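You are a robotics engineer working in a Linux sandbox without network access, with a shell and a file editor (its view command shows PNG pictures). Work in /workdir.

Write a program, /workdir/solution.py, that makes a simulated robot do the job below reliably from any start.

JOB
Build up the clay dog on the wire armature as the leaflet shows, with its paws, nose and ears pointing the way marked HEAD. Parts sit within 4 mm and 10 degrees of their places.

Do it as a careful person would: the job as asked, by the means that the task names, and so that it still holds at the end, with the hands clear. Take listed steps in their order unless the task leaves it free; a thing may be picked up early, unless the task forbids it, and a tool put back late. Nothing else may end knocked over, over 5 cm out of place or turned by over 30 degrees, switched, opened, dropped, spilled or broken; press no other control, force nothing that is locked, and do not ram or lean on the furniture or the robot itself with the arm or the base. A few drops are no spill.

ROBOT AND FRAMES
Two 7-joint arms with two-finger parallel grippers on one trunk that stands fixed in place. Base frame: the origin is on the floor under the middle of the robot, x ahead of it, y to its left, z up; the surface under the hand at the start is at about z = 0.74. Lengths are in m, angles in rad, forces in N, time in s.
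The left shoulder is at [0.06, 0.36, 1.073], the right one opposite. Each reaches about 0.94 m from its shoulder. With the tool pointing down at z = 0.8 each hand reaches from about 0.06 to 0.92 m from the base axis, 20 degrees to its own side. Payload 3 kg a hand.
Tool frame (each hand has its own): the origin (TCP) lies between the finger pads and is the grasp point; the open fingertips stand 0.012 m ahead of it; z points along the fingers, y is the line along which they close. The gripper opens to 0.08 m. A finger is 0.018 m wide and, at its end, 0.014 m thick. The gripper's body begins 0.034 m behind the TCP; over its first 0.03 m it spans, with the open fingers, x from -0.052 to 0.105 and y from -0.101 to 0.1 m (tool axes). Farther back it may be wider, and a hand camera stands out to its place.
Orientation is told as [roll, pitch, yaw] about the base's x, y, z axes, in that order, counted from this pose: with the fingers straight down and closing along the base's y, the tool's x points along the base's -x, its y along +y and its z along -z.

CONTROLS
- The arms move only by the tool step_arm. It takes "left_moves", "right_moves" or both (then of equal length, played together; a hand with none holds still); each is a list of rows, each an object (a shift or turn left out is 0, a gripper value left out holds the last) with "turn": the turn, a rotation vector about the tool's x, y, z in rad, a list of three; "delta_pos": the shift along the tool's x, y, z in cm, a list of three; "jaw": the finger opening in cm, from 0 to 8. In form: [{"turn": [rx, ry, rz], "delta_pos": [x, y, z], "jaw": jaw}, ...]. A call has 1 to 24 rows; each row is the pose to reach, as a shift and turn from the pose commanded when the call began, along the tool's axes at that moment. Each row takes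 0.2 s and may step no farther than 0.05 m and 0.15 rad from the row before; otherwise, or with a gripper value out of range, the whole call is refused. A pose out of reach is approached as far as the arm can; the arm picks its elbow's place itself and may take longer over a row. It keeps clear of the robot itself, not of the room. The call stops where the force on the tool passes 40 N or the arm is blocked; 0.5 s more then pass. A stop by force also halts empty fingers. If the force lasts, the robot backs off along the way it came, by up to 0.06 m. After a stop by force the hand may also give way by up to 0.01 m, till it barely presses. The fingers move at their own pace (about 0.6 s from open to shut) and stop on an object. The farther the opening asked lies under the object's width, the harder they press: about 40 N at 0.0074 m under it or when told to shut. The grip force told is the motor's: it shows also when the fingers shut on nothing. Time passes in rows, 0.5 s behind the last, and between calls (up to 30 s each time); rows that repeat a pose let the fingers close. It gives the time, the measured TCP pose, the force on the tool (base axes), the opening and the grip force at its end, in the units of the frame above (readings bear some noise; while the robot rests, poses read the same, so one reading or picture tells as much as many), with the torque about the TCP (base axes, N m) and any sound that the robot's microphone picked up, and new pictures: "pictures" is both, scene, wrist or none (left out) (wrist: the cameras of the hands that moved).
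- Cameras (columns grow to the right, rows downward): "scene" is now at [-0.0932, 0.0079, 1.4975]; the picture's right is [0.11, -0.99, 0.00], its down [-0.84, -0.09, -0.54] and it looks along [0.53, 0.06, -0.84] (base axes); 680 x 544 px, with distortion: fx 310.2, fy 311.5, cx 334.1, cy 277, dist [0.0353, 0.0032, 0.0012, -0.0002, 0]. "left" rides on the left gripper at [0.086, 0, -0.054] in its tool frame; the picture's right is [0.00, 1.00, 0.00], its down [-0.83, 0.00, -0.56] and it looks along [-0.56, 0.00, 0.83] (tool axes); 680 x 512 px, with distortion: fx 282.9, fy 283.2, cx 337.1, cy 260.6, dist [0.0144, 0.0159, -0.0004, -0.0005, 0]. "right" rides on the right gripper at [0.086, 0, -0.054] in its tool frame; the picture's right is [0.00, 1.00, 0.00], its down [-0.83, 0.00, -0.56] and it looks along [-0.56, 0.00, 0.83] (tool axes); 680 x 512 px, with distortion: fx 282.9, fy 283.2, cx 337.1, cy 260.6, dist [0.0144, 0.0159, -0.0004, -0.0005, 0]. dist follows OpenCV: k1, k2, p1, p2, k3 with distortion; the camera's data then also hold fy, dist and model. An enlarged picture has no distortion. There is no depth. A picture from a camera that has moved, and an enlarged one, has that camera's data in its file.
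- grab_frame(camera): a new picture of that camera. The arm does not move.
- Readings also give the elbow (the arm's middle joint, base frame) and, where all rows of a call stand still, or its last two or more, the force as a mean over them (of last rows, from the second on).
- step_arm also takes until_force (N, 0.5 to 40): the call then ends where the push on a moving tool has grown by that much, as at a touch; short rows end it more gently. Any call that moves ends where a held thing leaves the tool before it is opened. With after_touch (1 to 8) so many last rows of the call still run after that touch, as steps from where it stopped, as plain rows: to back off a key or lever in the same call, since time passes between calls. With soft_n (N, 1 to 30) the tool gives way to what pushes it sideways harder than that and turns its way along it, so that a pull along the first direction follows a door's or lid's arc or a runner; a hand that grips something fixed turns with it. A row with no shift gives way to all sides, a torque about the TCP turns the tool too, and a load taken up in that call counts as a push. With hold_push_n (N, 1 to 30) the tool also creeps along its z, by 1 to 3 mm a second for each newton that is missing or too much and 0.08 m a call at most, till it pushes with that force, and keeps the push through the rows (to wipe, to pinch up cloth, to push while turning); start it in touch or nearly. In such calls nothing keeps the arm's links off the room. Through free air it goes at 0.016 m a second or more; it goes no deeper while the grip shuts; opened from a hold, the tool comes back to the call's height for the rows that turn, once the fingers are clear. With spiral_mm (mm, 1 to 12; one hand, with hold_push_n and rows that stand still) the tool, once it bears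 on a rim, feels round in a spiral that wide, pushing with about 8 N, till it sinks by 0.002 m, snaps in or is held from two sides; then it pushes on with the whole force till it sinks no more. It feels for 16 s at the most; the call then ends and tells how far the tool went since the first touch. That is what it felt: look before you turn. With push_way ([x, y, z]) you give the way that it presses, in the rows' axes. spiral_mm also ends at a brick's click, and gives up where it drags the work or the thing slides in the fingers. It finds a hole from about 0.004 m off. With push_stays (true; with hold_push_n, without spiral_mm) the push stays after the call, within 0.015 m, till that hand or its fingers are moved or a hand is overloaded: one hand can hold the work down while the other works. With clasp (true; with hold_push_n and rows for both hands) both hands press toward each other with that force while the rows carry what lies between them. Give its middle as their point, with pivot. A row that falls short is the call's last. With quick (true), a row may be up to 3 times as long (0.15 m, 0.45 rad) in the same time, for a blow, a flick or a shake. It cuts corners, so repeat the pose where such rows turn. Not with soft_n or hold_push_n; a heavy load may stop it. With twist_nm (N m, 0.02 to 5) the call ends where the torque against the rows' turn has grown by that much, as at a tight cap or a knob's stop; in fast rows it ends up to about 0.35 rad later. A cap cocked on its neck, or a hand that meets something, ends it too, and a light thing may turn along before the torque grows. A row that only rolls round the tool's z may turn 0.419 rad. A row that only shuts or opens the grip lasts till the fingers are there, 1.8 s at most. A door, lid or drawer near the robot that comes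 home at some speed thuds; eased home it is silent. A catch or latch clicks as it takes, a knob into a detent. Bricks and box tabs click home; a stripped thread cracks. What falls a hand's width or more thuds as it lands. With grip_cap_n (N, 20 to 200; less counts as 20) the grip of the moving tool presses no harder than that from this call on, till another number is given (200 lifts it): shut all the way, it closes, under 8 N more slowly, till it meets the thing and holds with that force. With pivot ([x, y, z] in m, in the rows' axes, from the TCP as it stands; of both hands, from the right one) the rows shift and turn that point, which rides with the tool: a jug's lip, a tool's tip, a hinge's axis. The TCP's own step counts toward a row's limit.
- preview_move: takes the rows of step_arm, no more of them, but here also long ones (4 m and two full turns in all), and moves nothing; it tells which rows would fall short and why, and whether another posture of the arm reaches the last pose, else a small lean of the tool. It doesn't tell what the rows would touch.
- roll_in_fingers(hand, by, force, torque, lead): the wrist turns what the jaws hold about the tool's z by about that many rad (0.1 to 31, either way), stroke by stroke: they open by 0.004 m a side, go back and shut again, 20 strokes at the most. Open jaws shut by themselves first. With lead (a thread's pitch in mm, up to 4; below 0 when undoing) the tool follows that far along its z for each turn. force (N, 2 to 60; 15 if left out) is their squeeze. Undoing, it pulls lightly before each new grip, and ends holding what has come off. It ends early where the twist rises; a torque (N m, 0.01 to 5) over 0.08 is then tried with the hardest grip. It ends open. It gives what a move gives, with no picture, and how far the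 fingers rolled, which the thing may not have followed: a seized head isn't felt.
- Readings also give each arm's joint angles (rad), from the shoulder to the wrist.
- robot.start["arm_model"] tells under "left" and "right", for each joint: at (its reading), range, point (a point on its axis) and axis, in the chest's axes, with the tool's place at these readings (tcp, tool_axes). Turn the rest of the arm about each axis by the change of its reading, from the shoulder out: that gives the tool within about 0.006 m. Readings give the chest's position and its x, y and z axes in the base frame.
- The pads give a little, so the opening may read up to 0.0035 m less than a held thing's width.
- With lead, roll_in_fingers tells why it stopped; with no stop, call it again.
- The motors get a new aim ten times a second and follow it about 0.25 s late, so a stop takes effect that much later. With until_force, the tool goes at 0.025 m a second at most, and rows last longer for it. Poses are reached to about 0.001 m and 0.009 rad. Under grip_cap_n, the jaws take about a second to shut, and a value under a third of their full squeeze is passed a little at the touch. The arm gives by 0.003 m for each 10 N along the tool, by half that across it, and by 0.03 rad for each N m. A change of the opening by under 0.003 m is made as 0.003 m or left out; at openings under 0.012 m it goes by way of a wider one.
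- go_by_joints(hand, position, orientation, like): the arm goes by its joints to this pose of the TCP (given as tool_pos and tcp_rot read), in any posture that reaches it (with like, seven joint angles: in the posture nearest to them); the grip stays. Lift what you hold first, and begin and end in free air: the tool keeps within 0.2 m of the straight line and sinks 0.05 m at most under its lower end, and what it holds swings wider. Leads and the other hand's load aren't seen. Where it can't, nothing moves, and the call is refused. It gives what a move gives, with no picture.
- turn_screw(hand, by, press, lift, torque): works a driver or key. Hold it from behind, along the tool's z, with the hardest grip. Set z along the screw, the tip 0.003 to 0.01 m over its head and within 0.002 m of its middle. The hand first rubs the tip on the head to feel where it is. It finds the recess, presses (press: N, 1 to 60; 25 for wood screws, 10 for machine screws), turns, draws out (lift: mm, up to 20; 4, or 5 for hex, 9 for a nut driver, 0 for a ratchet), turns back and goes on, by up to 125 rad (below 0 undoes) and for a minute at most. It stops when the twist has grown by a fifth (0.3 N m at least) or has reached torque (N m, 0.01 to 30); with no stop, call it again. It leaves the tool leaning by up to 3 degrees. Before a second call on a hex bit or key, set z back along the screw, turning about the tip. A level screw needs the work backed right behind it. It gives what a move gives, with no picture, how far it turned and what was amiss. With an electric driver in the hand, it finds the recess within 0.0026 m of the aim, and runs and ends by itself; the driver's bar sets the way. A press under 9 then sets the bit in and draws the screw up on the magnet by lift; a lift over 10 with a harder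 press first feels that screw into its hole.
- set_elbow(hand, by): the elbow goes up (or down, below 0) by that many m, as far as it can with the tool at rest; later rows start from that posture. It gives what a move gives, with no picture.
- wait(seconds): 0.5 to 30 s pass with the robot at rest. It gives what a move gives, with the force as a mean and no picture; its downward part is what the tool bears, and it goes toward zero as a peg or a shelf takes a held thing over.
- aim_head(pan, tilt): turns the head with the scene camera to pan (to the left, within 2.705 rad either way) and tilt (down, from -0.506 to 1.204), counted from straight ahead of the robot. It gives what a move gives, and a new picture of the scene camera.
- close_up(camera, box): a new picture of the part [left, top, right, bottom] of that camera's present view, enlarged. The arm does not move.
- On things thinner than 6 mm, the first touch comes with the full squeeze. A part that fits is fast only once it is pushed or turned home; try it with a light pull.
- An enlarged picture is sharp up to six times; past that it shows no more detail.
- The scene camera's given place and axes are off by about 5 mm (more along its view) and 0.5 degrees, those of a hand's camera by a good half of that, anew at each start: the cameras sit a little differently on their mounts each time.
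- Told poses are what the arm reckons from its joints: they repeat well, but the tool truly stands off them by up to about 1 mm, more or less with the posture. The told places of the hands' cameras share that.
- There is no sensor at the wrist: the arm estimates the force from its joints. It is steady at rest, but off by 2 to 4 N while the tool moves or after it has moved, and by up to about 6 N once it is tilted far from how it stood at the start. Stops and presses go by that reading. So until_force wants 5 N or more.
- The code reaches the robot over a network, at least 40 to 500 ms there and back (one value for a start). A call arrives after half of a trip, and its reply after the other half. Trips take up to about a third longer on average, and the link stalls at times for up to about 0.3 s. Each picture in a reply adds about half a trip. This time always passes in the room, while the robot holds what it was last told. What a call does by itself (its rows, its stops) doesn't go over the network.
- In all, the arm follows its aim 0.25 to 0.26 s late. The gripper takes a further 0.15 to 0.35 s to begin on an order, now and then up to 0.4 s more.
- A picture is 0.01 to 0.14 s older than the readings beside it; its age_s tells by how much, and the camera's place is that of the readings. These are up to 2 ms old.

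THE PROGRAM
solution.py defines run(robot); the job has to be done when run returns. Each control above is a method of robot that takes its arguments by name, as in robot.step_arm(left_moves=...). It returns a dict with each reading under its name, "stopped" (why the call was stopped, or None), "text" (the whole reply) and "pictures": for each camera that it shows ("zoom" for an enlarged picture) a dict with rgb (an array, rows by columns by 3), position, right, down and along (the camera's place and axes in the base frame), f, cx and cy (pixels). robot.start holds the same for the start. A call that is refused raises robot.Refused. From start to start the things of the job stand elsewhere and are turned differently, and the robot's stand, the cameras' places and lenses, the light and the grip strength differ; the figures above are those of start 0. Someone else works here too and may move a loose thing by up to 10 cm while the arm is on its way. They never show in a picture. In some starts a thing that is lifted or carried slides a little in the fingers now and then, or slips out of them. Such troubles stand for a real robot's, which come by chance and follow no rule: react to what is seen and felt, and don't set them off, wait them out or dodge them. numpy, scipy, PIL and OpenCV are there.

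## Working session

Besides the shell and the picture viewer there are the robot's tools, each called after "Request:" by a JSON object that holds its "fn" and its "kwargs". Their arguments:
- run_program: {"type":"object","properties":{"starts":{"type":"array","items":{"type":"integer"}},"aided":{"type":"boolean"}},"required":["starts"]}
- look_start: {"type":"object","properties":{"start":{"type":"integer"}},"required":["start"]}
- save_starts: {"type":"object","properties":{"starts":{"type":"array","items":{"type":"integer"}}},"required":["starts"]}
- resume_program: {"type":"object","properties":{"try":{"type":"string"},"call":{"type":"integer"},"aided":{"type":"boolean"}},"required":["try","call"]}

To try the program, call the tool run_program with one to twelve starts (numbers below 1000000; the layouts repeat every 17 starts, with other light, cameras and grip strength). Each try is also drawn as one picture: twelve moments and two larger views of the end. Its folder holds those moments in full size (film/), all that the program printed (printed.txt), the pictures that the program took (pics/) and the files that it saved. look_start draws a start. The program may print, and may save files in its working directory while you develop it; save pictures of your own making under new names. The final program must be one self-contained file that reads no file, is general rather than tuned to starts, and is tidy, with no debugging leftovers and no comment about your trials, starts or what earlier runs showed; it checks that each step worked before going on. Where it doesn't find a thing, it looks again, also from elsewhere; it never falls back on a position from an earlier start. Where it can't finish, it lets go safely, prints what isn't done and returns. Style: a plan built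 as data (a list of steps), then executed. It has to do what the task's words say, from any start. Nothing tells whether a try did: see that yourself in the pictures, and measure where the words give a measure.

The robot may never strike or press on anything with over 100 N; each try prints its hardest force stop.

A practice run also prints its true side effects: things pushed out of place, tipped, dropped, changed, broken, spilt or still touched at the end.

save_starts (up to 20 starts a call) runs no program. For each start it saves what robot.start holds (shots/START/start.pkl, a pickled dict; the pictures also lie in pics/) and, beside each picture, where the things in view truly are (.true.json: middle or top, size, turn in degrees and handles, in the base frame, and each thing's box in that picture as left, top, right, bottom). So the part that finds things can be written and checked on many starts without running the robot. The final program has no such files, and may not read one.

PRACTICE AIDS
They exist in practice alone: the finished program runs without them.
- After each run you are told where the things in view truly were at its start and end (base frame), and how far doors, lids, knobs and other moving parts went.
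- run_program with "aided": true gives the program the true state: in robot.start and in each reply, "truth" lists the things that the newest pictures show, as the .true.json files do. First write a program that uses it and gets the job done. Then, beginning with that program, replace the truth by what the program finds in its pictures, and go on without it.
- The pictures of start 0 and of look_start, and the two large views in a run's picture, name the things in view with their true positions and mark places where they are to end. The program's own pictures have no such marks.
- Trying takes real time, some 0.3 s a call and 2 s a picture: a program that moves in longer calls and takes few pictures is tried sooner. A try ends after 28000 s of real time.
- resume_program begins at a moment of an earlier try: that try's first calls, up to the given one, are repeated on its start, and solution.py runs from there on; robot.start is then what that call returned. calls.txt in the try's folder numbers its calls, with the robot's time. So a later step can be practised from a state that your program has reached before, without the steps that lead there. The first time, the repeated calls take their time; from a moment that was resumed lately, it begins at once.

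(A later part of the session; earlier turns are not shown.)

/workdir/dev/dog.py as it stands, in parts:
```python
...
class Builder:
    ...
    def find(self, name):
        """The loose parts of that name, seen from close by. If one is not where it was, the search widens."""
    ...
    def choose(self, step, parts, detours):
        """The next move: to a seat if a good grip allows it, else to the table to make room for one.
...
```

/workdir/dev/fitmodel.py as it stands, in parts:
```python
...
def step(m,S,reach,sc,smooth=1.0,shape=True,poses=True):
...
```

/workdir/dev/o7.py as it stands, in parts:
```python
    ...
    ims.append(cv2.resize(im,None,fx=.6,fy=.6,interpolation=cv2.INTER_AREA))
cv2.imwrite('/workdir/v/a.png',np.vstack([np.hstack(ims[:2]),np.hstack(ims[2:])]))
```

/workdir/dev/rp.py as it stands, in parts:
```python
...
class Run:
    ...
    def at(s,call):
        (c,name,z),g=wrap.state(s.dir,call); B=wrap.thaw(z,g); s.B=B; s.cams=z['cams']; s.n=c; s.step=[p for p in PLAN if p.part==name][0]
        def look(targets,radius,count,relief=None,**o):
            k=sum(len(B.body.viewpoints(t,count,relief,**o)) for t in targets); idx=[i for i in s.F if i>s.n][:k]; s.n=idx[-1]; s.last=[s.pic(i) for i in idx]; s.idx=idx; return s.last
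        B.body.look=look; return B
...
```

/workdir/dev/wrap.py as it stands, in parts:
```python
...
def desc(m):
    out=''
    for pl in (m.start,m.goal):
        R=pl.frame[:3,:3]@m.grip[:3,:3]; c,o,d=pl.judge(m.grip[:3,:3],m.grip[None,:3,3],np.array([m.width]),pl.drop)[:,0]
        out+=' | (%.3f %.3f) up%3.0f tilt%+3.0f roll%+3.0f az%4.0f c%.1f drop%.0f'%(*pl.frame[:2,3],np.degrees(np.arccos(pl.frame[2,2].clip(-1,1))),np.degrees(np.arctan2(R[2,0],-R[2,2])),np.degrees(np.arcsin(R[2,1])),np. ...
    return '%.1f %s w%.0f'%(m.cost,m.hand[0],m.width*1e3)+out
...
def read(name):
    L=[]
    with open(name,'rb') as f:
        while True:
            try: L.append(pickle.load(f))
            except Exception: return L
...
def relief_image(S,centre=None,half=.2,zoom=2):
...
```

Request:
{"fn": "run_program", "kwargs": {"starts": [238,239,240,241,243,245,246,247,249,253]}}

```text
start 238: the program ran to its end; ended at 3695 s after 1855 calls; force stops 0; side effects: none; picture: runs/027_start238/film.png
truly, at the start (base frame, m): clay front paw middle [0.402, 0.099, 0.766], turned -36.0 degrees; clay front paw middle [0.385, 0.021, 0.766], turned 137.0 degrees; clay hind paw middle [0.294, -0.269, 0.767], turned -129.0 degrees; clay hind paw middle [0.299, -0.046, 0.767], turned -149.0 degrees; clay upper foreleg middle [0.6, 0.303, 0.776], turned 58.0 degrees; clay upper foreleg middle [0.515, 0.216, 0.776], turned -105.0 degrees; clay thigh middle [0.461, -0.399, 0.765], turned 131.0 degrees; clay thigh middle [0.485, -0.209, 0.777], turned -52.0 degrees; clay breast middle [0.587, 0.206, 0.788], turned -90.0 degrees; clay rump middle [0.619, -0.065, 0.771], turned -86.0 degrees; clay ribcage middle [0.406, -0.115, 0.764], turned -5.0 degrees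; clay back strip middle [0.584, -0.363, 0.76], turned 112.0 degrees; clay neck middle [0.589, 0.425, 0.755], turned -170.0 degrees; clay tail middle [0.585, -0.25, 0.782], turned -23.0 degrees; clay head middle [0.391, 0.247, 0.766], turned -159.0 degrees; clay ear middle [0.525, 0.382, 0.755], turned -165.0 degrees
truly, at the end (base frame, m): clay front paw middle [0.486, 0.06, 0.794], turned -88.0 degrees; clay hind paw middle [0.485, -0.068, 0.795], turned -90.0 degrees; clay hind paw middle [0.514, -0.068, 0.795], turned -90.0 degrees; clay upper foreleg middle [0.485, 0.053, 0.844], turned -92.0 degrees; clay upper foreleg middle [0.514, 0.053, 0.844], turned -89.0 degrees; clay thigh middle [0.486, -0.064, 0.847], turned -90.0 degrees; clay thigh middle [0.515, -0.064, 0.847], turned -91.0 degrees; clay breast middle [0.499, 0.06, 0.904], turned -90.0 degrees; clay rump middle [0.5, -0.068, 0.903], turned -90.0 degrees; clay ribcage middle [0.501, -0.006, 0.895], turned -90.0 degrees; clay back strip middle [0.5, -0.014, 0.928], turned -90.0 degrees; clay neck middle [0.499, 0.068, 0.95], turned -90.0 degrees; clay tail middle [0.501, -0.083, 0.95], turned -88.0 degrees; clay head middle [0.499, 0.091, 0.983], turned -90.0 degrees; clay ear middle [0.51, 0.07, 1.008], turned -91.0 degrees; clay ear middle [0.489, 0.071, 1.008], turned -89.0 degrees
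993 Trying again, as the ribcage has shifted in the fingers.
1020 Trying again, as the fingers missed the ribcage.
1098 Trying again, as the ribcage has shifted in the fingers.
1131 Trying again, as the ribcage has shifted in the fingers.
1238 Trying again, as the fingers missed the ribcage.
1854 The dog is built.
calls 1855 sim 3695 cpu 352 real 4241 rss 703

start 239: the program ran to its end; ended at 2778 s after 1593 calls; force stops 0; side effects: none; picture: runs/027_start239/film.png
truly, at the start (base frame, m): clay front paw middle [0.303, 0.361, 0.766], turned -6.0 degrees; clay front paw middle [0.368, 0.061, 0.766], turned 87.0 degrees; clay hind paw middle [0.606, -0.345, 0.779], turned 128.0 degrees; clay hind paw middle [0.557, -0.411, 0.767], turned 89.0 degrees; clay upper foreleg middle [0.615, -0.006, 0.764], turned 75.0 degrees; clay upper foreleg middle [0.501, 0.414, 0.75], turned 33.0 degrees; clay thigh middle [0.659, -0.248, 0.765], turned 81.0 degrees; clay thigh middle [0.422, -0.426, 0.765], turned -86.0 degrees; clay breast middle [0.617, 0.119, 0.776], turned -123.0 degrees; clay rump middle [0.564, -0.197, 0.783], turned -118.0 degrees; clay ribcage middle [0.357, -0.066, 0.773], turned -116.0 degrees; clay back strip middle [0.649, -0.099, 0.748], turned -114.0 degrees; clay neck middle [0.665, 0.267, 0.77], turned -171.0 degrees; clay tail middle [0.28, -0.21, 0.77], turned -152.0 degrees; clay head middle [0.413, 0.407, 0.759], turned -1.0 degrees; clay ear middle [0.3, 0.197, 0.755], turned 73.0 degrees
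truly, at the end (base frame, m): clay front paw middle [0.485, 0.059, 0.794], turned -88.0 degrees; clay front paw middle [0.515, 0.06, 0.794], turned -90.0 degrees; clay hind paw middle [0.515, -0.067, 0.795], turned -91.0 degrees; clay hind paw middle [0.484, -0.068, 0.795], turned -91.0 degrees; clay upper foreleg middle [0.485, 0.053, 0.844], turned -89.0 degrees; clay upper foreleg middle [0.515, 0.054, 0.844], turned -87.0 degrees; clay thigh middle [0.486, -0.065, 0.847], turned -91.0 degrees; clay thigh middle [0.514, -0.065, 0.847], turned -91.0 degrees; clay breast middle [0.5, 0.06, 0.904], turned -90.0 degrees; clay rump middle [0.499, -0.068, 0.903], turned -91.0 degrees; clay ribcage middle [0.5, -0.006, 0.895], turned -91.0 degrees; clay back strip middle [0.5, -0.014, 0.928], turned -90.0 degrees; clay neck middle [0.5, 0.069, 0.95], turned -90.0 degrees; clay tail middle [0.499, -0.083, 0.95], turned -91.0 degrees; clay head middle [0.5, 0.093, 0.983], turned -90.0 degrees; clay ear middle [0.51, 0.073, 1.008], turned -91.0 degrees
1592 The dog is built.
calls 1593 sim 2778 cpu 251 real 3633 rss 427

start 240: the program ran to its end; ended at 3905 s after 1979 calls; force stops 0; side effects: none; picture: runs/027_start240/film.png
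truly, at the start (base frame, m): clay front paw middle [0.345, 0.13, 0.766], turned -110.0 degrees; clay front paw middle [0.65, 0.327, 0.766], turned -99.0 degrees; clay hind paw middle [0.473, -0.371, 0.767], turned -26.0 degrees; clay hind paw middle [0.283, 0.067, 0.767], turned 137.0 degrees; clay upper foreleg middle [0.316, 0.008, 0.764], turned -29.0 degrees; clay upper foreleg middle [0.293, 0.37, 0.75], turned -102.0 degrees; clay thigh middle [0.32, -0.079, 0.765], turned 2.0 degrees; clay thigh middle [0.654, -0.158, 0.765], turned -137.0 degrees; clay breast middle [0.621, 0.113, 0.776], turned -10.0 degrees; clay rump middle [0.602, 0.035, 0.771], turned 84.0 degrees; clay ribcage middle [0.49, -0.241, 0.785], turned -43.0 degrees; clay back strip middle [0.299, -0.217, 0.748], turned 122.0 degrees; clay neck middle [0.476, 0.343, 0.782], turned 91.0 degrees; clay tail middle [0.36, -0.376, 0.77], turned -45.0 degrees; clay head middle [0.396, 0.529, 0.759], turned -132.0 degrees; clay ear middle [0.478, 0.236, 0.755], turned -53.0 degrees
truly, at the end (base frame, m): clay front paw middle [0.486, 0.11, 0.794], turned -90.0 degrees; clay front paw middle [0.514, 0.109, 0.794], turned -89.0 degrees; clay hind paw middle [0.485, -0.018, 0.795], turned -91.0 degrees; clay hind paw middle [0.514, -0.019, 0.795], turned -90.0 degrees; clay upper foreleg middle [0.514, 0.104, 0.844], turned -91.0 degrees; clay upper foreleg middle [0.486, 0.103, 0.844], turned -90.0 degrees; clay thigh middle [0.486, -0.014, 0.847], turned -90.0 degrees; clay breast middle [0.5, 0.109, 0.904], turned -90.0 degrees; clay rump middle [0.5, -0.018, 0.903], turned -89.0 degrees; clay ribcage middle [0.5, 0.043, 0.895], turned -91.0 degrees; clay back strip middle [0.5, 0.036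, 0.928], turned -90.0 degrees; clay neck middle [0.499, 0.117, 0.95], turned -89.0 degrees; clay tail middle [0.5, -0.033, 0.95], turned -89.0 degrees; clay head middle [0.499, 0.14, 0.983], turned -89.0 degrees; clay ear middle [0.51, 0.12, 1.008], turned -92.0 degrees; clay ear middle [0.489, 0.119, 1.008], turned -88.0 degrees
505 Trying again, as the hind paw has shifted in the fingers.
1471 Trying again, as the fingers missed the back strip.
1487 Trying again, as no grip was found on the back strip.
1978 The dog is built.
calls 1979 sim 3904 cpu 419 real 4499 rss 497

start 241: the program ran to its end; ended at 2812 s after 1499 calls; force stops 0; side effects: none; picture: runs/027_start241/film.png
truly, at the start (base frame, m): clay front paw middle [0.385, -0.085, 0.766], turned 57.0 degrees; clay front paw middle [0.37, -0.003, 0.766], turned 167.0 degrees; clay hind paw middle [0.364, -0.313, 0.767], turned -112.0 degrees; clay hind paw middle [0.438, -0.175, 0.767], turned 158.0 degrees; clay upper foreleg middle [0.436, -0.122, 0.764], turned -162.0 degrees; clay upper foreleg middle [0.393, 0.344, 0.764], turned -149.0 degrees; clay thigh middle [0.722, -0.096, 0.765], turned -9.0 degrees; clay thigh middle [0.444, -0.41, 0.777], turned 68.0 degrees; clay breast middle [0.455, 0.39, 0.777], turned -43.0 degrees; clay rump middle [0.441, -0.494, 0.777], turned -163.0 degrees; clay ribcage middle [0.428, -0.297, 0.785], turned -93.0 degrees; clay back strip middle [0.716, -0.253, 0.748], turned -19.0 degrees; clay neck middle [0.506, 0.168, 0.782], turned -169.0 degrees; clay tail middle [0.637, -0.427, 0.782], turned 156.0 degrees; clay head middle [0.659, 0.238, 0.771], turned 57.0 degrees; clay ear middle [0.561, 0.21, 0.767], turned 84.0 degrees
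truly, at the end (base frame, m): clay front paw middle [0.536, 0.01, 0.794], turned -93.0 degrees; clay front paw middle [0.564, 0.009, 0.794], turned -94.0 degrees; clay hind paw middle [0.535, -0.117, 0.795], turned -88.0 degrees; clay hind paw middle [0.565, -0.118, 0.795], turned -90.0 degrees; clay upper foreleg middle [0.536, 0.004, 0.844], turned -86.0 degrees; clay upper foreleg middle [0.565, 0.003, 0.844], turned -90.0 degrees; clay thigh middle [0.565, -0.114, 0.847], turned -92.0 degrees; clay thigh middle [0.536, -0.115, 0.847], turned -91.0 degrees; clay breast middle [0.549, 0.01, 0.904], turned -90.0 degrees; clay rump middle [0.55, -0.119, 0.903], turned -90.0 degrees; clay ribcage middle [0.55, -0.056, 0.895], turned -91.0 degrees; clay back strip middle [0.55, -0.064, 0.928], turned -90.0 degrees; clay neck middle [0.55, 0.018, 0.95], turned -90.0 degrees; clay tail middle [0.55, -0.134, 0.95], turned -90.0 degrees; clay head middle [0.55, 0.042, 0.983], turned -91.0 degrees; clay ear middle [0.56, 0.021, 1.008], turned -89.0 degrees
1498 The dog is built.
calls 1499 sim 2812 cpu 211 real 3479 rss 342

start 243: the program ran to its end; ended at 4435 s after 1946 calls; force stops 0; side effects: none; picture: runs/027_start243/film.png
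truly, at the start (base frame, m): clay front paw middle [0.696, 0.172, 0.766], turned 130.0 degrees; clay front paw middle [0.351, 0.305, 0.766], turned 171.0 degrees; clay hind paw middle [0.368, -0.078, 0.767], turned -47.0 degrees; clay hind paw middle [0.36, -0.266, 0.749], turned 97.0 degrees; clay upper foreleg middle [0.635, 0.422, 0.776], turned -158.0 degrees; clay upper foreleg middle [0.565, 0.511, 0.764], turned -51.0 degrees; clay thigh middle [0.76, -0.149, 0.765], turned 80.0 degrees; clay thigh middle [0.393, -0.208, 0.75], turned 94.0 degrees; clay breast middle [0.346, 0.135, 0.776], turned -38.0 degrees; clay rump middle [0.408, 0.039, 0.771], turned 72.0 degrees; clay ribcage middle [0.484, -0.306, 0.773], turned 3.0 degrees; clay back strip middle [0.678, -0.303, 0.76], turned 171.0 degrees; clay neck middle [0.387, 0.398, 0.77], turned -171.0 degrees; clay tail middle [0.364, -0.127, 0.77], turned 20.0 degrees; clay head middle [0.415, 0.515, 0.759], turned 43.0 degrees; clay ear middle [0.614, 0.464, 0.767], turned -129.0 degrees
truly, at the end (base frame, m): clay front paw middle [0.535, 0.158, 0.794], turned -88.0 degrees; clay front paw middle [0.564, 0.16, 0.794], turned -90.0 degrees; clay hind paw middle [0.535, 0.033, 0.795], turned -92.0 degrees; clay hind paw middle [0.564, 0.032, 0.795], turned -91.0 degrees; clay upper foreleg middle [0.536, 0.154, 0.844], turned -89.0 degrees; clay upper foreleg middle [0.565, 0.153, 0.844], turned -90.0 degrees; clay thigh middle [0.564, 0.036, 0.847], turned -91.0 degrees; clay thigh middle [0.536, 0.036, 0.847], turned -90.0 degrees; clay breast middle [0.55, 0.16, 0.904], turned -90.0 degrees; clay rump middle [0.55, 0.032, 0.903], turned -90.0 degrees; clay ribcage middle [0.55, 0.094, 0.895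], turned -91.0 degrees; clay back strip middle [0.549, 0.086, 0.928], turned -90.0 degrees; clay neck middle [0.551, 0.169, 0.95], turned -89.0 degrees; clay tail middle [0.55, 0.017, 0.95], turned -88.0 degrees; clay head middle [0.55, 0.193, 0.983], turned -89.0 degrees; clay ear middle [0.54, 0.173, 1.008], turned -90.0 degrees
618 Trying again, as the hind paw has shifted in the fingers.
877 Trying again, as the fingers missed the thigh.
1945 The dog is built.
calls 1946 sim 4435 cpu 339 real 4780 rss 634

start 245: the program did not end by itself; ended at 1889 s after 919 calls; force stops 0; side effects: none; picture: runs/027_start245/film.png
truly, at the start (base frame, m): clay front paw middle [0.547, 0.128, 0.766], turned -177.0 degrees; clay front paw middle [0.283, 0.243, 0.766], turned 68.0 degrees; clay hind paw middle [0.364, 0.058, 0.767], turned 46.0 degrees; clay hind paw middle [0.605, -0.225, 0.748], turned 95.0 degrees; clay upper foreleg middle [0.311, 0.514, 0.75], turned 180.0 degrees; clay upper foreleg middle [0.505, 0.492, 0.764], turned -140.0 degrees; clay thigh middle [0.512, -0.29, 0.765], turned -46.0 degrees; clay thigh middle [0.475, -0.195, 0.777], turned 70.0 degrees; clay breast middle [0.384, 0.534, 0.776], turned -7.0 degrees; clay rump middle [0.304, -0.325, 0.771], turned -37.0 degrees; clay ribcage middle [0.279, -0.016, 0.773], turned 20.0 degrees; clay back strip middle [0.514, -0.093, 0.76], turned 162.0 degrees; clay neck middle [0.362, 0.433, 0.782], turned 143.0 degrees; clay tail middle [0.439, -0.29, 0.77], turned -24.0 degrees; clay head middle [0.59, 0.212, 0.759], turned 47.0 degrees; clay ear middle [0.29, 0.144, 0.755], turned 39.0 degrees
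truly, at the end (base frame, m): clay front paw middle [0.464, 0.159, 0.794], turned -90.0 degrees; clay front paw middle [0.435, 0.159, 0.794], turned -89.0 degrees; clay hind paw middle [0.435, 0.031, 0.795], turned -91.0 degrees; clay hind paw middle [0.464, 0.032, 0.795], turned -91.0 degrees; clay upper foreleg middle [0.33, 0.508, 0.75], turned -157.0 degrees; clay upper foreleg middle [0.465, 0.154, 0.844], turned -90.0 degrees; clay thigh middle [0.512, -0.29, 0.765], turned -46.0 degrees; clay thigh middle [0.475, -0.195, 0.777], turned 70.0 degrees; clay breast middle [0.384, 0.534, 0.776], turned -7.0 degrees; clay rump middle [0.304, -0.325, 0.771], turned -37.0 degrees; clay ribcage middle [0.279, -0.016, 0.773], turned 20.0 degrees; clay back strip middle [0.514, -0.093, 0.76], turned 162.0 degrees; clay neck middle [0.362, 0.433, 0.782], turned 143.0 degrees; clay tail middle [0.439, -0.29, 0.77], turned -24.0 degrees; clay head middle [0.59, 0.212, 0.759], turned 47.0 degrees; clay ear middle [0.29, 0.144, 0.755], turned 39.0 degrees
770 Trying again, as the upper foreleg has shifted in the fingers.
821 Trying again, as the upper foreleg has shifted in the fingers.

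start 246: the program ran to its end; ended at 5032 s after 2389 calls; force stops 0; side effects: none; picture: runs/027_start246/film.png
truly, at the start (base frame, m): clay front paw middle [0.34, 0.003, 0.766], turned 171.0 degrees; clay front paw middle [0.306, 0.392, 0.766], turned 12.0 degrees; clay hind paw middle [0.483, -0.386, 0.767], turned 167.0 degrees; clay hind paw middle [0.405, -0.235, 0.779], turned -109.0 degrees; clay upper foreleg middle [0.637, 0.248, 0.764], turned -14.0 degrees; clay upper foreleg middle [0.639, 0.331, 0.764], turned -131.0 degrees; clay thigh middle [0.55, -0.349, 0.765], turned 163.0 degrees; clay thigh middle [0.592, -0.167, 0.777], turned 100.0 degrees; clay breast middle [0.36, 0.119, 0.776], turned 15.0 degrees; clay rump middle [0.677, -0.175, 0.771], turned -12.0 degrees; clay ribcage middle [0.374, -0.073, 0.773], turned -159.0 degrees; clay back strip middle [0.629, -0.081, 0.754], turned 49.0 degrees; clay neck middle [0.45, 0.226, 0.782], turned -149.0 degrees; clay tail middle [0.627, -0.241, 0.77], turned -91.0 degrees; clay head middle [0.482, 0.473, 0.754], turned -24.0 degrees; clay ear middle [0.383, 0.469, 0.755], turned -72.0 degrees
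truly, at the end (base frame, m): clay front paw middle [0.485, 0.11, 0.794], turned -89.0 degrees; clay front paw middle [0.515, 0.109, 0.794], turned -87.0 degrees; clay hind paw middle [0.486, -0.019, 0.795], turned -93.0 degrees; clay hind paw middle [0.514, -0.018, 0.795], turned -91.0 degrees; clay upper foreleg middle [0.485, 0.104, 0.844], turned -89.0 degrees; clay upper foreleg middle [0.514, 0.103, 0.844], turned -89.0 degrees; clay thigh middle [0.515, -0.015, 0.847], turned -91.0 degrees; clay thigh middle [0.485, -0.015, 0.847], turned -92.0 degrees; clay breast middle [0.5, 0.109, 0.904], turned -90.0 degrees; clay rump middle [0.5, -0.019, 0.903], turned -91.0 degrees; clay ribcage middle [0.5, 0.044, 0.895], turned -89.0 degrees; clay back strip middle [0.501, 0.036, 0.928], turned -89.0 degrees; clay neck middle [0.5, 0.117, 0.95], turned -90.0 degrees; clay tail middle [0.5, -0.033, 0.95], turned -91.0 degrees; clay head middle [0.501, 0.14, 0.983], turned -90.0 degrees; clay ear middle [0.49, 0.119, 1.008], turned -90.0 degrees
393 Trying again, as the hind paw slipped.
533 Trying again, as the right arm was stopped on its way: stopped (right hand): the held thing left the tool; the commanded pose is now the measured one.
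650 Trying again, as the hind paw slipped.
828 Trying again, as the hind paw slipped.
1208 Trying again, as the upper foreleg has shifted in the fingers.
1687 Trying again, as the ribcage slipped.
1780 Trying again, as the fingers missed the back strip.
2138 Trying again, as the fingers missed the head.
2388 The dog is built.
calls 2389 sim 5032 cpu 772 real 5731 rss 535

start 247: the program ran to its end; ended at 3443 s after 1898 calls; force stops 0; side effects: none; picture: runs/027_start247/film.png
truly, at the start (base frame, m): clay front paw middle [0.713, 0.268, 0.766], turned -77.0 degrees; clay front paw middle [0.33, 0.005, 0.766], turned -137.0 degrees; clay hind paw middle [0.341, -0.244, 0.767], turned -59.0 degrees; clay hind paw middle [0.456, -0.262, 0.779], turned 167.0 degrees; clay upper foreleg middle [0.364, 0.236, 0.75], turned -92.0 degrees; clay upper foreleg middle [0.487, 0.413, 0.776], turned 163.0 degrees; clay thigh middle [0.441, -0.046, 0.765], turned 67.0 degrees; clay thigh middle [0.412, -0.369, 0.751], turned 15.0 degrees; clay breast middle [0.397, 0.092, 0.776], turned -115.0 degrees; clay rump middle [0.59, -0.322, 0.783], turned -47.0 degrees; clay ribcage middle [0.721, -0.216, 0.773], turned 35.0 degrees; clay back strip middle [0.689, 0.03, 0.748], turned -37.0 degrees; clay neck middle [0.423, 0.181, 0.77], turned 124.0 degrees; clay tail middle [0.604, -0.104, 0.77], turned -17.0 degrees; clay head middle [0.591, 0.446, 0.767], turned 137.0 degrees; clay ear middle [0.687, 0.347, 0.755], turned -174.0 degrees
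truly, at the end (base frame, m): clay front paw middle [0.536, 0.109, 0.794], turned -90.0 degrees; clay hind paw middle [0.564, -0.018, 0.795], turned -92.0 degrees; clay hind paw middle [0.535, -0.018, 0.795], turned -92.0 degrees; clay upper foreleg middle [0.535, 0.103, 0.844], turned -90.0 degrees; clay upper foreleg middle [0.565, 0.104, 0.844], turned -88.0 degrees; clay thigh middle [0.564, -0.014, 0.847], turned -91.0 degrees; clay thigh middle [0.535, -0.014, 0.847], turned -91.0 degrees; clay breast middle [0.549, 0.11, 0.904], turned -89.0 degrees; clay rump middle [0.55, -0.018, 0.903], turned -88.0 degrees; clay ribcage middle [0.549, 0.044, 0.895], turned -91.0 degrees; clay back strip middle [0.549, 0.036, 0.928], turned -91.0 degrees; clay neck middle [0.549, 0.117, 0.95], turned -89.0 degrees; clay tail middle [0.551, -0.033, 0.95], turned -87.0 degrees; clay head middle [0.548, 0.141, 0.983], turned -89.0 degrees; clay ear middle [0.538, 0.12, 1.008], turned -91.0 degrees; clay ear middle [0.558, 0.121, 1.008], turned -87.0 degrees
656 Trying again, as the upper foreleg has shifted in the fingers.
1008 Trying again, as the fingers missed the thigh.
1897 The dog is built.
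calls 1898 sim 3443 cpu 326 real 4150 rss 499

start 249: the program ran to its end; ended at 2160 s after 1271 calls; force stops 0; side effects: cd thigh0 on the floor; picture: runs/027_start249/film.png
truly, at the start (base frame, m): clay front paw middle [0.496, -0.09, 0.766], turned 165.0 degrees; clay front paw middle [0.482, 0.051, 0.766], turned 37.0 degrees; clay hind paw middle [0.446, -0.105, 0.767], turned -78.0 degrees; clay hind paw middle [0.493, -0.262, 0.779], turned 68.0 degrees; clay upper foreleg middle [0.744, 0.257, 0.776], turned 140.0 degrees; clay upper foreleg middle [0.493, 0.198, 0.764], turned -26.0 degrees; clay thigh middle [0.638, -0.358, 0.751], turned -1.0 degrees; clay thigh middle [0.538, 0.021, 0.765], turned 2.0 degrees; clay breast middle [0.765, 0.164, 0.776], turned -27.0 degrees; clay rump middle [0.52, -0.392, 0.771], turned -159.0 degrees; clay ribcage middle [0.753, -0.083, 0.773], turned -102.0 degrees; clay back strip middle [0.656, -0.319, 0.76], turned -81.0 degrees; clay neck middle [0.675, 0.469, 0.776], turned 109.0 degrees; clay tail middle [0.478, -0.013, 0.77], turned -58.0 degrees; clay head middle [0.626, 0.264, 0.771], turned -179.0 degrees; clay ear middle [0.608, 0.443, 0.767], turned 144.0 degrees
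truly, at the end (base frame, m): clay front paw middle [0.637, 0.109, 0.794], turned -90.0 degrees; clay front paw middle [0.666, 0.109, 0.794], turned -91.0 degrees; clay hind paw middle [0.635, -0.019, 0.795], turned -90.0 degrees; clay hind paw middle [0.665, -0.019, 0.795], turned -91.0 degrees; clay upper foreleg middle [0.636, 0.103, 0.844], turned -91.0 degrees; clay upper foreleg middle [0.665, 0.103, 0.844], turned -92.0 degrees; clay thigh middle [0.009, -0.649, 0.011], turned -114.0 degrees; clay thigh middle [0.664, -0.016, 0.847], turned -92.0 degrees; clay breast middle [0.765, 0.164, 0.776], turned -27.0 degrees; clay rump middle [0.52, -0.392, 0.771], turned -159.0 degrees; clay ribcage middle [0.753, -0.083, 0.773], turned -102.0 degrees; clay back strip middle [0.657, -0.319, 0.76], turned -78.0 degrees; clay neck middle [0.675, 0.469, 0.776], turned 109.0 degrees; clay tail middle [0.478, -0.013, 0.77], turned -58.0 degrees; clay head middle [0.626, 0.264, 0.771], turned -179.0 degrees; clay ear middle [0.608, 0.443, 0.767], turned 144.0 degrees
790 Trying again, as the right arm was stopped on its way: stopped (right hand): the held thing left the tool; the commanded pose is now the measured one.
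1270 Stopped, as the thigh was not found. Not done: thigh, rump, breast, ribcage, back strip, tail, neck, head, ear.
calls 1271 sim 2160 cpu 271 real 2894 rss 453

start 253: the program ran to its end; ended at 3543 s after 1866 calls; force stops 0; side effects: none; picture: runs/027_start253/film.png
truly, at the start (base frame, m): clay front paw middle [0.46, -0.095, 0.766], turned -162.0 degrees; clay front paw middle [0.723, 0.22, 0.766], turned 147.0 degrees; clay hind paw middle [0.463, 0.107, 0.767], turned 121.0 degrees; clay hind paw middle [0.642, -0.231, 0.779], turned 165.0 degrees; clay upper foreleg middle [0.386, 0.429, 0.75], turned 75.0 degrees; clay upper foreleg middle [0.717, 0.053, 0.764], turned -119.0 degrees; clay thigh middle [0.526, -0.315, 0.777], turned -74.0 degrees; clay thigh middle [0.387, -0.15, 0.765], turned -170.0 degrees; clay breast middle [0.687, -0.068, 0.776], turned -15.0 degrees; clay rump middle [0.551, -0.43, 0.771], turned 118.0 degrees; clay ribcage middle [0.358, -0.054, 0.773], turned -149.0 degrees; clay back strip middle [0.441, -0.437, 0.748], turned 148.0 degrees; clay neck middle [0.387, 0.047, 0.77], turned -15.0 degrees; clay tail middle [0.36, -0.373, 0.77], turned -127.0 degrees; clay head middle [0.58, 0.392, 0.771], turned 140.0 degrees; clay ear middle [0.459, 0.356, 0.767], turned -55.0 degrees
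truly, at the end (base frame, m): clay front paw middle [0.564, 0.06, 0.794], turned -89.0 degrees; clay front paw middle [0.536, 0.06, 0.794], turned -87.0 degrees; clay hind paw middle [0.536, -0.067, 0.795], turned -94.0 degrees; clay hind paw middle [0.564, -0.068, 0.795], turned -92.0 degrees; clay upper foreleg middle [0.535, 0.054, 0.844], turned -89.0 degrees; clay thigh middle [0.535, -0.064, 0.847], turned -91.0 degrees; clay thigh middle [0.564, -0.065, 0.847], turned -91.0 degrees; clay breast middle [0.55, 0.06, 0.904], turned -90.0 degrees; clay rump middle [0.549, -0.069, 0.903], turned -91.0 degrees; clay ribcage middle [0.55, -0.006, 0.895], turned -91.0 degrees; clay back strip middle [0.549, -0.014, 0.928], turned -90.0 degrees; clay neck middle [0.55, 0.069, 0.95], turned -91.0 degrees; clay tail middle [0.549, -0.084, 0.95], turned -90.0 degrees; clay head middle [0.551, 0.093, 0.983], turned -92.0 degrees; clay ear middle [0.541, 0.073, 1.008], turned -91.0 degrees; clay ear middle [0.561, 0.072, 1.008], turned -88.0 degrees
1065 Trying again, as the rump is no longer where it was.
1865 The dog is built.
calls 1866 sim 3543 cpu 259 real 4197 rss 511
```

```bash
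cd /workdir; tail -42 runs/027_start245/log.txt | grep -v "hover\|peck\|down\|ATTEMPT" | cut -c1-220; tail -3 runs/027_start245/calls.txt | cut -c1-300; cat runs/027_start245/printed.txt | tail -5; ls -la runs/027_start245 | head -20; dmesg 2>/dev/null | tail -3; free -m
```

```text
603 1192s c179 move hind paw stage 2.6 r w15 | (0.364 0.056) up  0 tilt +0 roll +0 az  24 c0.0 drop0 | (0.566 -0.436) up  0 tilt +0 roll +0 az 114 c0.0 drop0
610 1234s c179 grasp 15.5 16.1 [-0.2, 0.1, -0.0, -0.4, -0.8, 0.3]
614 1240s c179 glance hind paw [2.7, 1.3, -7.8, 2.0, -0.5, 4.2] 0.52
624 1257s c179 measure hind paw [-0.7, -0.1, -2.7, 0.5, -0.2, 0.4] 0.94
624 1257s c179  arrival True True
649 1304s c182 move hind paw seat 6.1 r w25 | (0.566 -0.437) up  0 tilt+45 roll -0 az  46 c0.0 drop0 | (0.435 0.031) up  0 tilt+45 roll +0 az-180 c0.5 drop2
657 1324s c182 grasp 25.0 23.8 [-0.1, -0.2, 0.3, 0.3, -0.1, 0.2]
661 1329s c182 glance hind paw [-0.4, 1.1, 3.3, -1.2, 1.9, -3.3] 0.88
671 1349s c182 measure hind paw [0.3, -0.7, -2.3, 0.7, -1.0, 1.9] 0.83
671 1349s c182  arrival False True
701 1408s c183 inspect hind paw [0.1, 0.0, -0.6, -0.8, 0.1, 0.5] 0.68
733 1465s c201 move upper foreleg seat 22.0 l w30 | (0.314 0.490) up 84 tilt+24 roll -3 az 109 c0.7 drop0 | (0.464 0.154) up  0 tilt-60 roll-15 az-150 c0.0 drop0
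740 1501s c201 grasp 29.7 28.8 [0.2, -0.4, 0.1, -0.3, 0.1, -0.4]
744 1507s c201 glance upper foreleg [9.3, -9.4, -26.0, 6.9, 4.2, -1.1] 0.84
747 1515s c201   STOP step_arm stopped in row 15 (left hand): the force on the tool changed by as much as was asked; the commanded pose now l 
770 1558s c202 inspect upper foreleg [0.4, 0.1, 34.4, -0.1, 0.4, -0.0] -0.33
770 1558s c202 PRINT Trying again, as the upper foreleg has shifted in the fingers.
802 1618s c245 move upper foreleg stage 27.3 l w29 | (0.326 0.490) up 84 tilt+24 roll -3 az 121 c2.2 drop0 | (0.634 -0.268) up 83 tilt+23 roll -2 az 166 c0.0 drop0
810 1666s c245 grasp 29.3 28.8 [-0.5, -0.1, -0.3, -0.4, -0.3, -0.4]
814 1673s c245 glance upper foreleg [1.8, -16.5, -32.8, 7.6, 0.8, -0.7] 0.88
817 1681s c245   STOP step_arm stopped in row 15 (left hand): the force on the tool changed by as much as was asked; the commanded pose now l 
821 1688s c245 PRINT Trying again, as the upper foreleg has shifted in the fingers.
853 1741s c267 move upper foreleg seat 3.4 l w31 | (0.506 0.492) up  0 tilt+15 roll +0 az -43 c0.0 drop0 | (0.464 0.154) up  0 tilt+15 roll +0 az   8 c1.2 drop5
860 1779s c267 grasp 31.4 29.9 [-0.0, 0.0, -0.1, -0.1, 0.5, -0.2]
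864 1784s c267 glance upper foreleg [-0.3, -0.8, 0.6, -0.6, 0.3, 0.6] 0.86
874 1804s c268 measure upper foreleg [-0.1, -0.3, -0.7, 1.1, -0.3, -0.9] 0.96
874 1804s c268  arrival True True
903 1857s c268 inspect upper foreleg [-0.1, -0.0, -0.3, 0.0, -0.4, 0.4] 0.79
917 1887.2 s go_by_joints
918 1888.4 s wait
919 1888.7 s close_up
770 Trying again, as the upper foreleg has shifted in the fingers.
821 Trying again, as the upper foreleg has shifted in the fingers.
total 3172
drwxr-xr-x   4 agent agent    4096 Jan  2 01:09 .
drwxr-xr-x 123 agent agent    4096 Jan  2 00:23 ..
-rw-r--r--   1 agent agent   19691 Jan  1  1970 calls.txt
drwxr-xr-x   2 agent agent    4096 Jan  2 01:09 film
-rw-r--r--   1 agent agent 1213297 Jan  1  1970 film.png
-rw-r--r--   1 agent agent   32573 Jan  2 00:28 ground.npz
-rw-r--r--   1 agent agent    6686 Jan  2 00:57 log.txt
drwxr-xr-x   2 agent agent   20480 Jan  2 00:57 pics
-rw-r--r--   1 agent agent     134 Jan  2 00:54 printed.txt
-rw-r--r--   1 agent agent 1600012 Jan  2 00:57 rec.pkl
-rw-r--r--   1 agent agent      91 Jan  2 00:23 solution.py
-rw-r--r--   1 agent agent  314936 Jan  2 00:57 states.pkl
               total        used        free      shared  buff/cache   available
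Mem:            3984         403        3498          13         357        3581
Swap:              0           0           0
```

```bash
cd /workdir; awk '/ATTEMPT thigh/{f=1} f' runs/027_start249/log.txt | grep -v "hover\|peck\|down\|ATTEMPT" | cut -c1-220
```

```text
701 1257s c168 move thigh seat 3.4 r w24 | (0.541 0.020) up  0 tilt+15 roll +0 az 167 c0.0 drop0 | (0.664 -0.019) up  0 tilt+15 roll +0 az  75 c1.0 drop4
709 1295s c168 grasp 24.2 23.2 [-0.1, -0.1, 0.3, -0.1, 0.3, 0.1]
713 1301s c168 glance thigh [-2.4, 0.1, -0.3, -0.5, -1.2, 0.6] 0.89
723 1317s c168 measure thigh [-0.0, 0.4, -0.5, 0.3, -0.6, -1.0] 0.86
723 1317s c168  arrival True True
752 1368s c169 inspect thigh [0.1, 0.0, -1.2, -1.2, 0.2, 0.8] 0.78
768 1391s c192 move thigh stage 26.7 r w51 | (0.640 -0.333) up 86 tilt+25 roll +9 az   9 c0.0 drop0 | (0.577 -0.498) up 80 tilt-13 roll -6 az 100 c0.1 drop0
775 1430s c192 grasp 51.4 50.7 [-0.1, -0.0, 0.1, 0.2, -0.1, -0.5]
779 1435s c192 glance thigh [1.5, 0.2, 2.2, -0.3, 0.1, -1.0] 0.98
787 1450s c193   STOP go_by_joints stopped (right hand): the held thing left the tool; the commanded pose is now the measured one THUD
788 1451s c193   STOP step_arm None THUD
790 1454s c193 PRINT Trying again, as the right arm was stopped on its way: stopped (right hand): the held thing left the tool; the commanded pose is now the measured one.
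1270 2155s c271 PRINT Stopped, as the thigh was not found. Not done: thigh, rump, breast, ribcage, back strip, tail, neck, head, ear.
```

```bash
cd /workdir/dev; export OMP_NUM_THREADS=1 OPENBLAS_NUM_THREADS=1; cat > o10.py <<'E'
import wrap,glob,re,numpy as np
for d in sorted(glob.glob('/workdir/runs/01[5-9]_start*')+glob.glob('/workdir/runs/02*_start*')):
    try: L=wrap.read(d+'/rec.pkl'); log=open(d+'/log.txt').read().split('\n')
    except Exception: continue
    moves=[(int(l.split()[0]),l) for l in log if ' move ' in l]
    last=None
    for i,(n,kw,r) in enumerate(L):
        if isinstance(r,str) or 'time_s' not in r: continue
        if n=='step_arm' and 'grip_cap_n' in kw:
            h='left' if 'left_moves' in kw else 'right'
            last=(i,h,r['time_s'],np.array(r[h+'_tool_pos'])) if kw[h+'_moves'][0]['jaw']==0 else None
        if last and i>last[0]+1 and (r.get('stopped') and 'left the tool' in r['stopped'] or r[last[1]+'_grip_width']<.004):
            m=[l for c,l in moves if c<i][-1]; p=np.array(r[last[1]+'_tool_pos'])
            print(d[-12:],i,'+%d calls %.0fs'%(i-last[0],r['time_s']-last[2]),n,'z%.2f'%p[2],'d%.2f'%np.linalg.norm(p-last[3]),m.split('move ')[1].split('|')[0],m.split('|')[1][16:22]); last=None
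E
python3 o10.py
cat > o11.py <<'E'
from rp import *
import time,dog,resource
for run,call in (('249',752),('245',903),('245',701)):
    R=Run(run); B=R.at(call); S=B.scene; t=time.time()
    parts=B.find(R.step.part); print(run,'found',len(parts),round(time.time()-t),flush=True)
    cv2.imwrite(f'/workdir/v/r{run}.png',wrap.relief_image(S,parts[-1].centre,.16,2))
    m=B.choose(R.step,parts,[]); print(run,type(m.goal).__name__,wrap.desc(m),round(time.time()-t),resource.getrusage(0).ru_maxrss/1e3,flush=True)
cv2.imwrite('/workdir/v/a.png',np.hstack([cv2.imread(f'/workdir/v/r{r}.png') for r in('249','245')]))
E
timeout 500 python3 o11.py
```

```text
015_start119 1436 +11 calls 20s go_by_joints z1.17 d0.63 neck seat 6.1 l w37  p 95 t
015_start119 1619 +11 calls 21s go_by_joints z1.17 d0.42 neck stage 6.5 l w38  up 95 
015_start122 479 +8 calls 15s go_by_joints z1.17 d0.38 hind paw seat 5.3 r w25  up  0 
015_start124 1026 +2 calls 2s step_arm z0.81 d0.02 thigh stage 10.9 l w16  up179 
015_start127 948 +28 calls 45s step_arm z0.95 d0.22 breast seat 3.4 l w49  p  0 t
016_start136 830 +2 calls 2s step_arm z0.80 d0.03 rump seat 1.6 r w56  up  1 
016_start147 1046 +19 calls 33s step_arm z0.96 d0.22 breast seat 4.7 l w47  p  0 t
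018_start185 282 +3 calls 4s step_arm z0.94 d0.16 front paw stage 1.0 l w16  p  0 t
022_start140 751 +4 calls 7s go_by_joints z1.19 d0.43 thigh stage 8.4 l w40  up 79 
022_start171 712 +3 calls 4s step_arm z1.00 d0.21 thigh stage 10.9 l w41  up  0 
022_start171 812 +19 calls 32s go_by_joints z1.17 d0.69 thigh stage 13.0 l w39  up 79 
022_start171 1032 +3 calls 3s step_arm z0.79 d0.04 upper foreleg stage 2.4 l w51  p 86 t
022_start175 1217 +19 calls 39s go_by_joints z1.17 d0.45 upper foreleg stage 13.9 r w24  up 85 
022_start182 731 +2 calls 2s step_arm z0.79 d0.02 thigh stage 12.0 l w28  p 86 t
025_start171 630 +3 calls 4s step_arm z0.90 d0.14 back strip stage 3.4 l w27  up  1 
025_start172 200 +2 calls 2s step_arm z0.78 d0.02 upper foreleg stage 15.6 l w30  p 86 t
025_start172 229 +2 calls 2s step_arm z0.79 d0.03 upper foreleg stage 15.5 l w30  p 86 t
026_start221 795 +2 calls 2s step_arm z0.83 d0.03 thigh seat 2.7 l w24  up  0 
026_start221 1242 +3 calls 4s step_arm z0.92 d0.15 ribcage stage 6.8 r w61  up 66 
026_start222 1147 +3 calls 4s step_arm z0.92 d0.14 breast seat 4.3 l w63  p  0 t
026_start223 628 +2 calls 2s step_arm z0.78 d0.02 upper foreleg stage 15.5 l w30  p 86 t
026_start229 1224 +2 calls 2s step_arm z0.80 d0.03 head stage 10.6 l w41  p 94 t
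026_start230 1183 +2 calls 2s step_arm z0.79 d0.03 thigh stage 14.1 r w38  up 86 
027_start246 369 +3 calls 4s step_arm z1.00 d0.20 hind paw seat 4.8 r w25  up  0 
027_start246 511 +17 calls 31s go_by_joints z1.17 d0.50 hind paw seat 8.0 r w25  up 90 
027_start246 645 +3 calls 4s step_arm z0.96 d0.20 hind paw stage 7.6 r w25  up 90 
027_start246 823 +3 calls 4s step_arm z0.80 d0.04 hind paw stage 7.5 r w26  up 91 
027_start246 1663 +2 calls 3s step_arm z0.81 d0.03 ribcage seat 1.6 l w48  up  2 
027_start249 787 +13 calls 21s go_by_joints z1.17 d0.44 thigh stage 26.7 r w51  up 86 
249 found 1 3
249 Place 26.7 r w51 | (0.640 -0.333) up 86 tilt+25 roll +9 az   9 c0.0 drop0 | (0.577 -0.498) up 80 tilt-13 roll -6 az 100 c0.1 drop0 26 361.276
245 found 1 1
245 Place 4.3 l w50 | (0.389 0.533) up  0 tilt+15 roll +0 az   1 c0.0 drop0 | (0.611 0.020) up  0 tilt+15 roll +0 az   1 c0.0 drop0 53 458.216
245 found 2 1
245 Place 22.0 l w30 | (0.314 0.490) up 84 tilt+24 roll -3 az 109 c0.7 drop0 | (0.464 0.154) up  0 tilt-60 roll-15 az-150 c0.0 drop0 16 509.18
```

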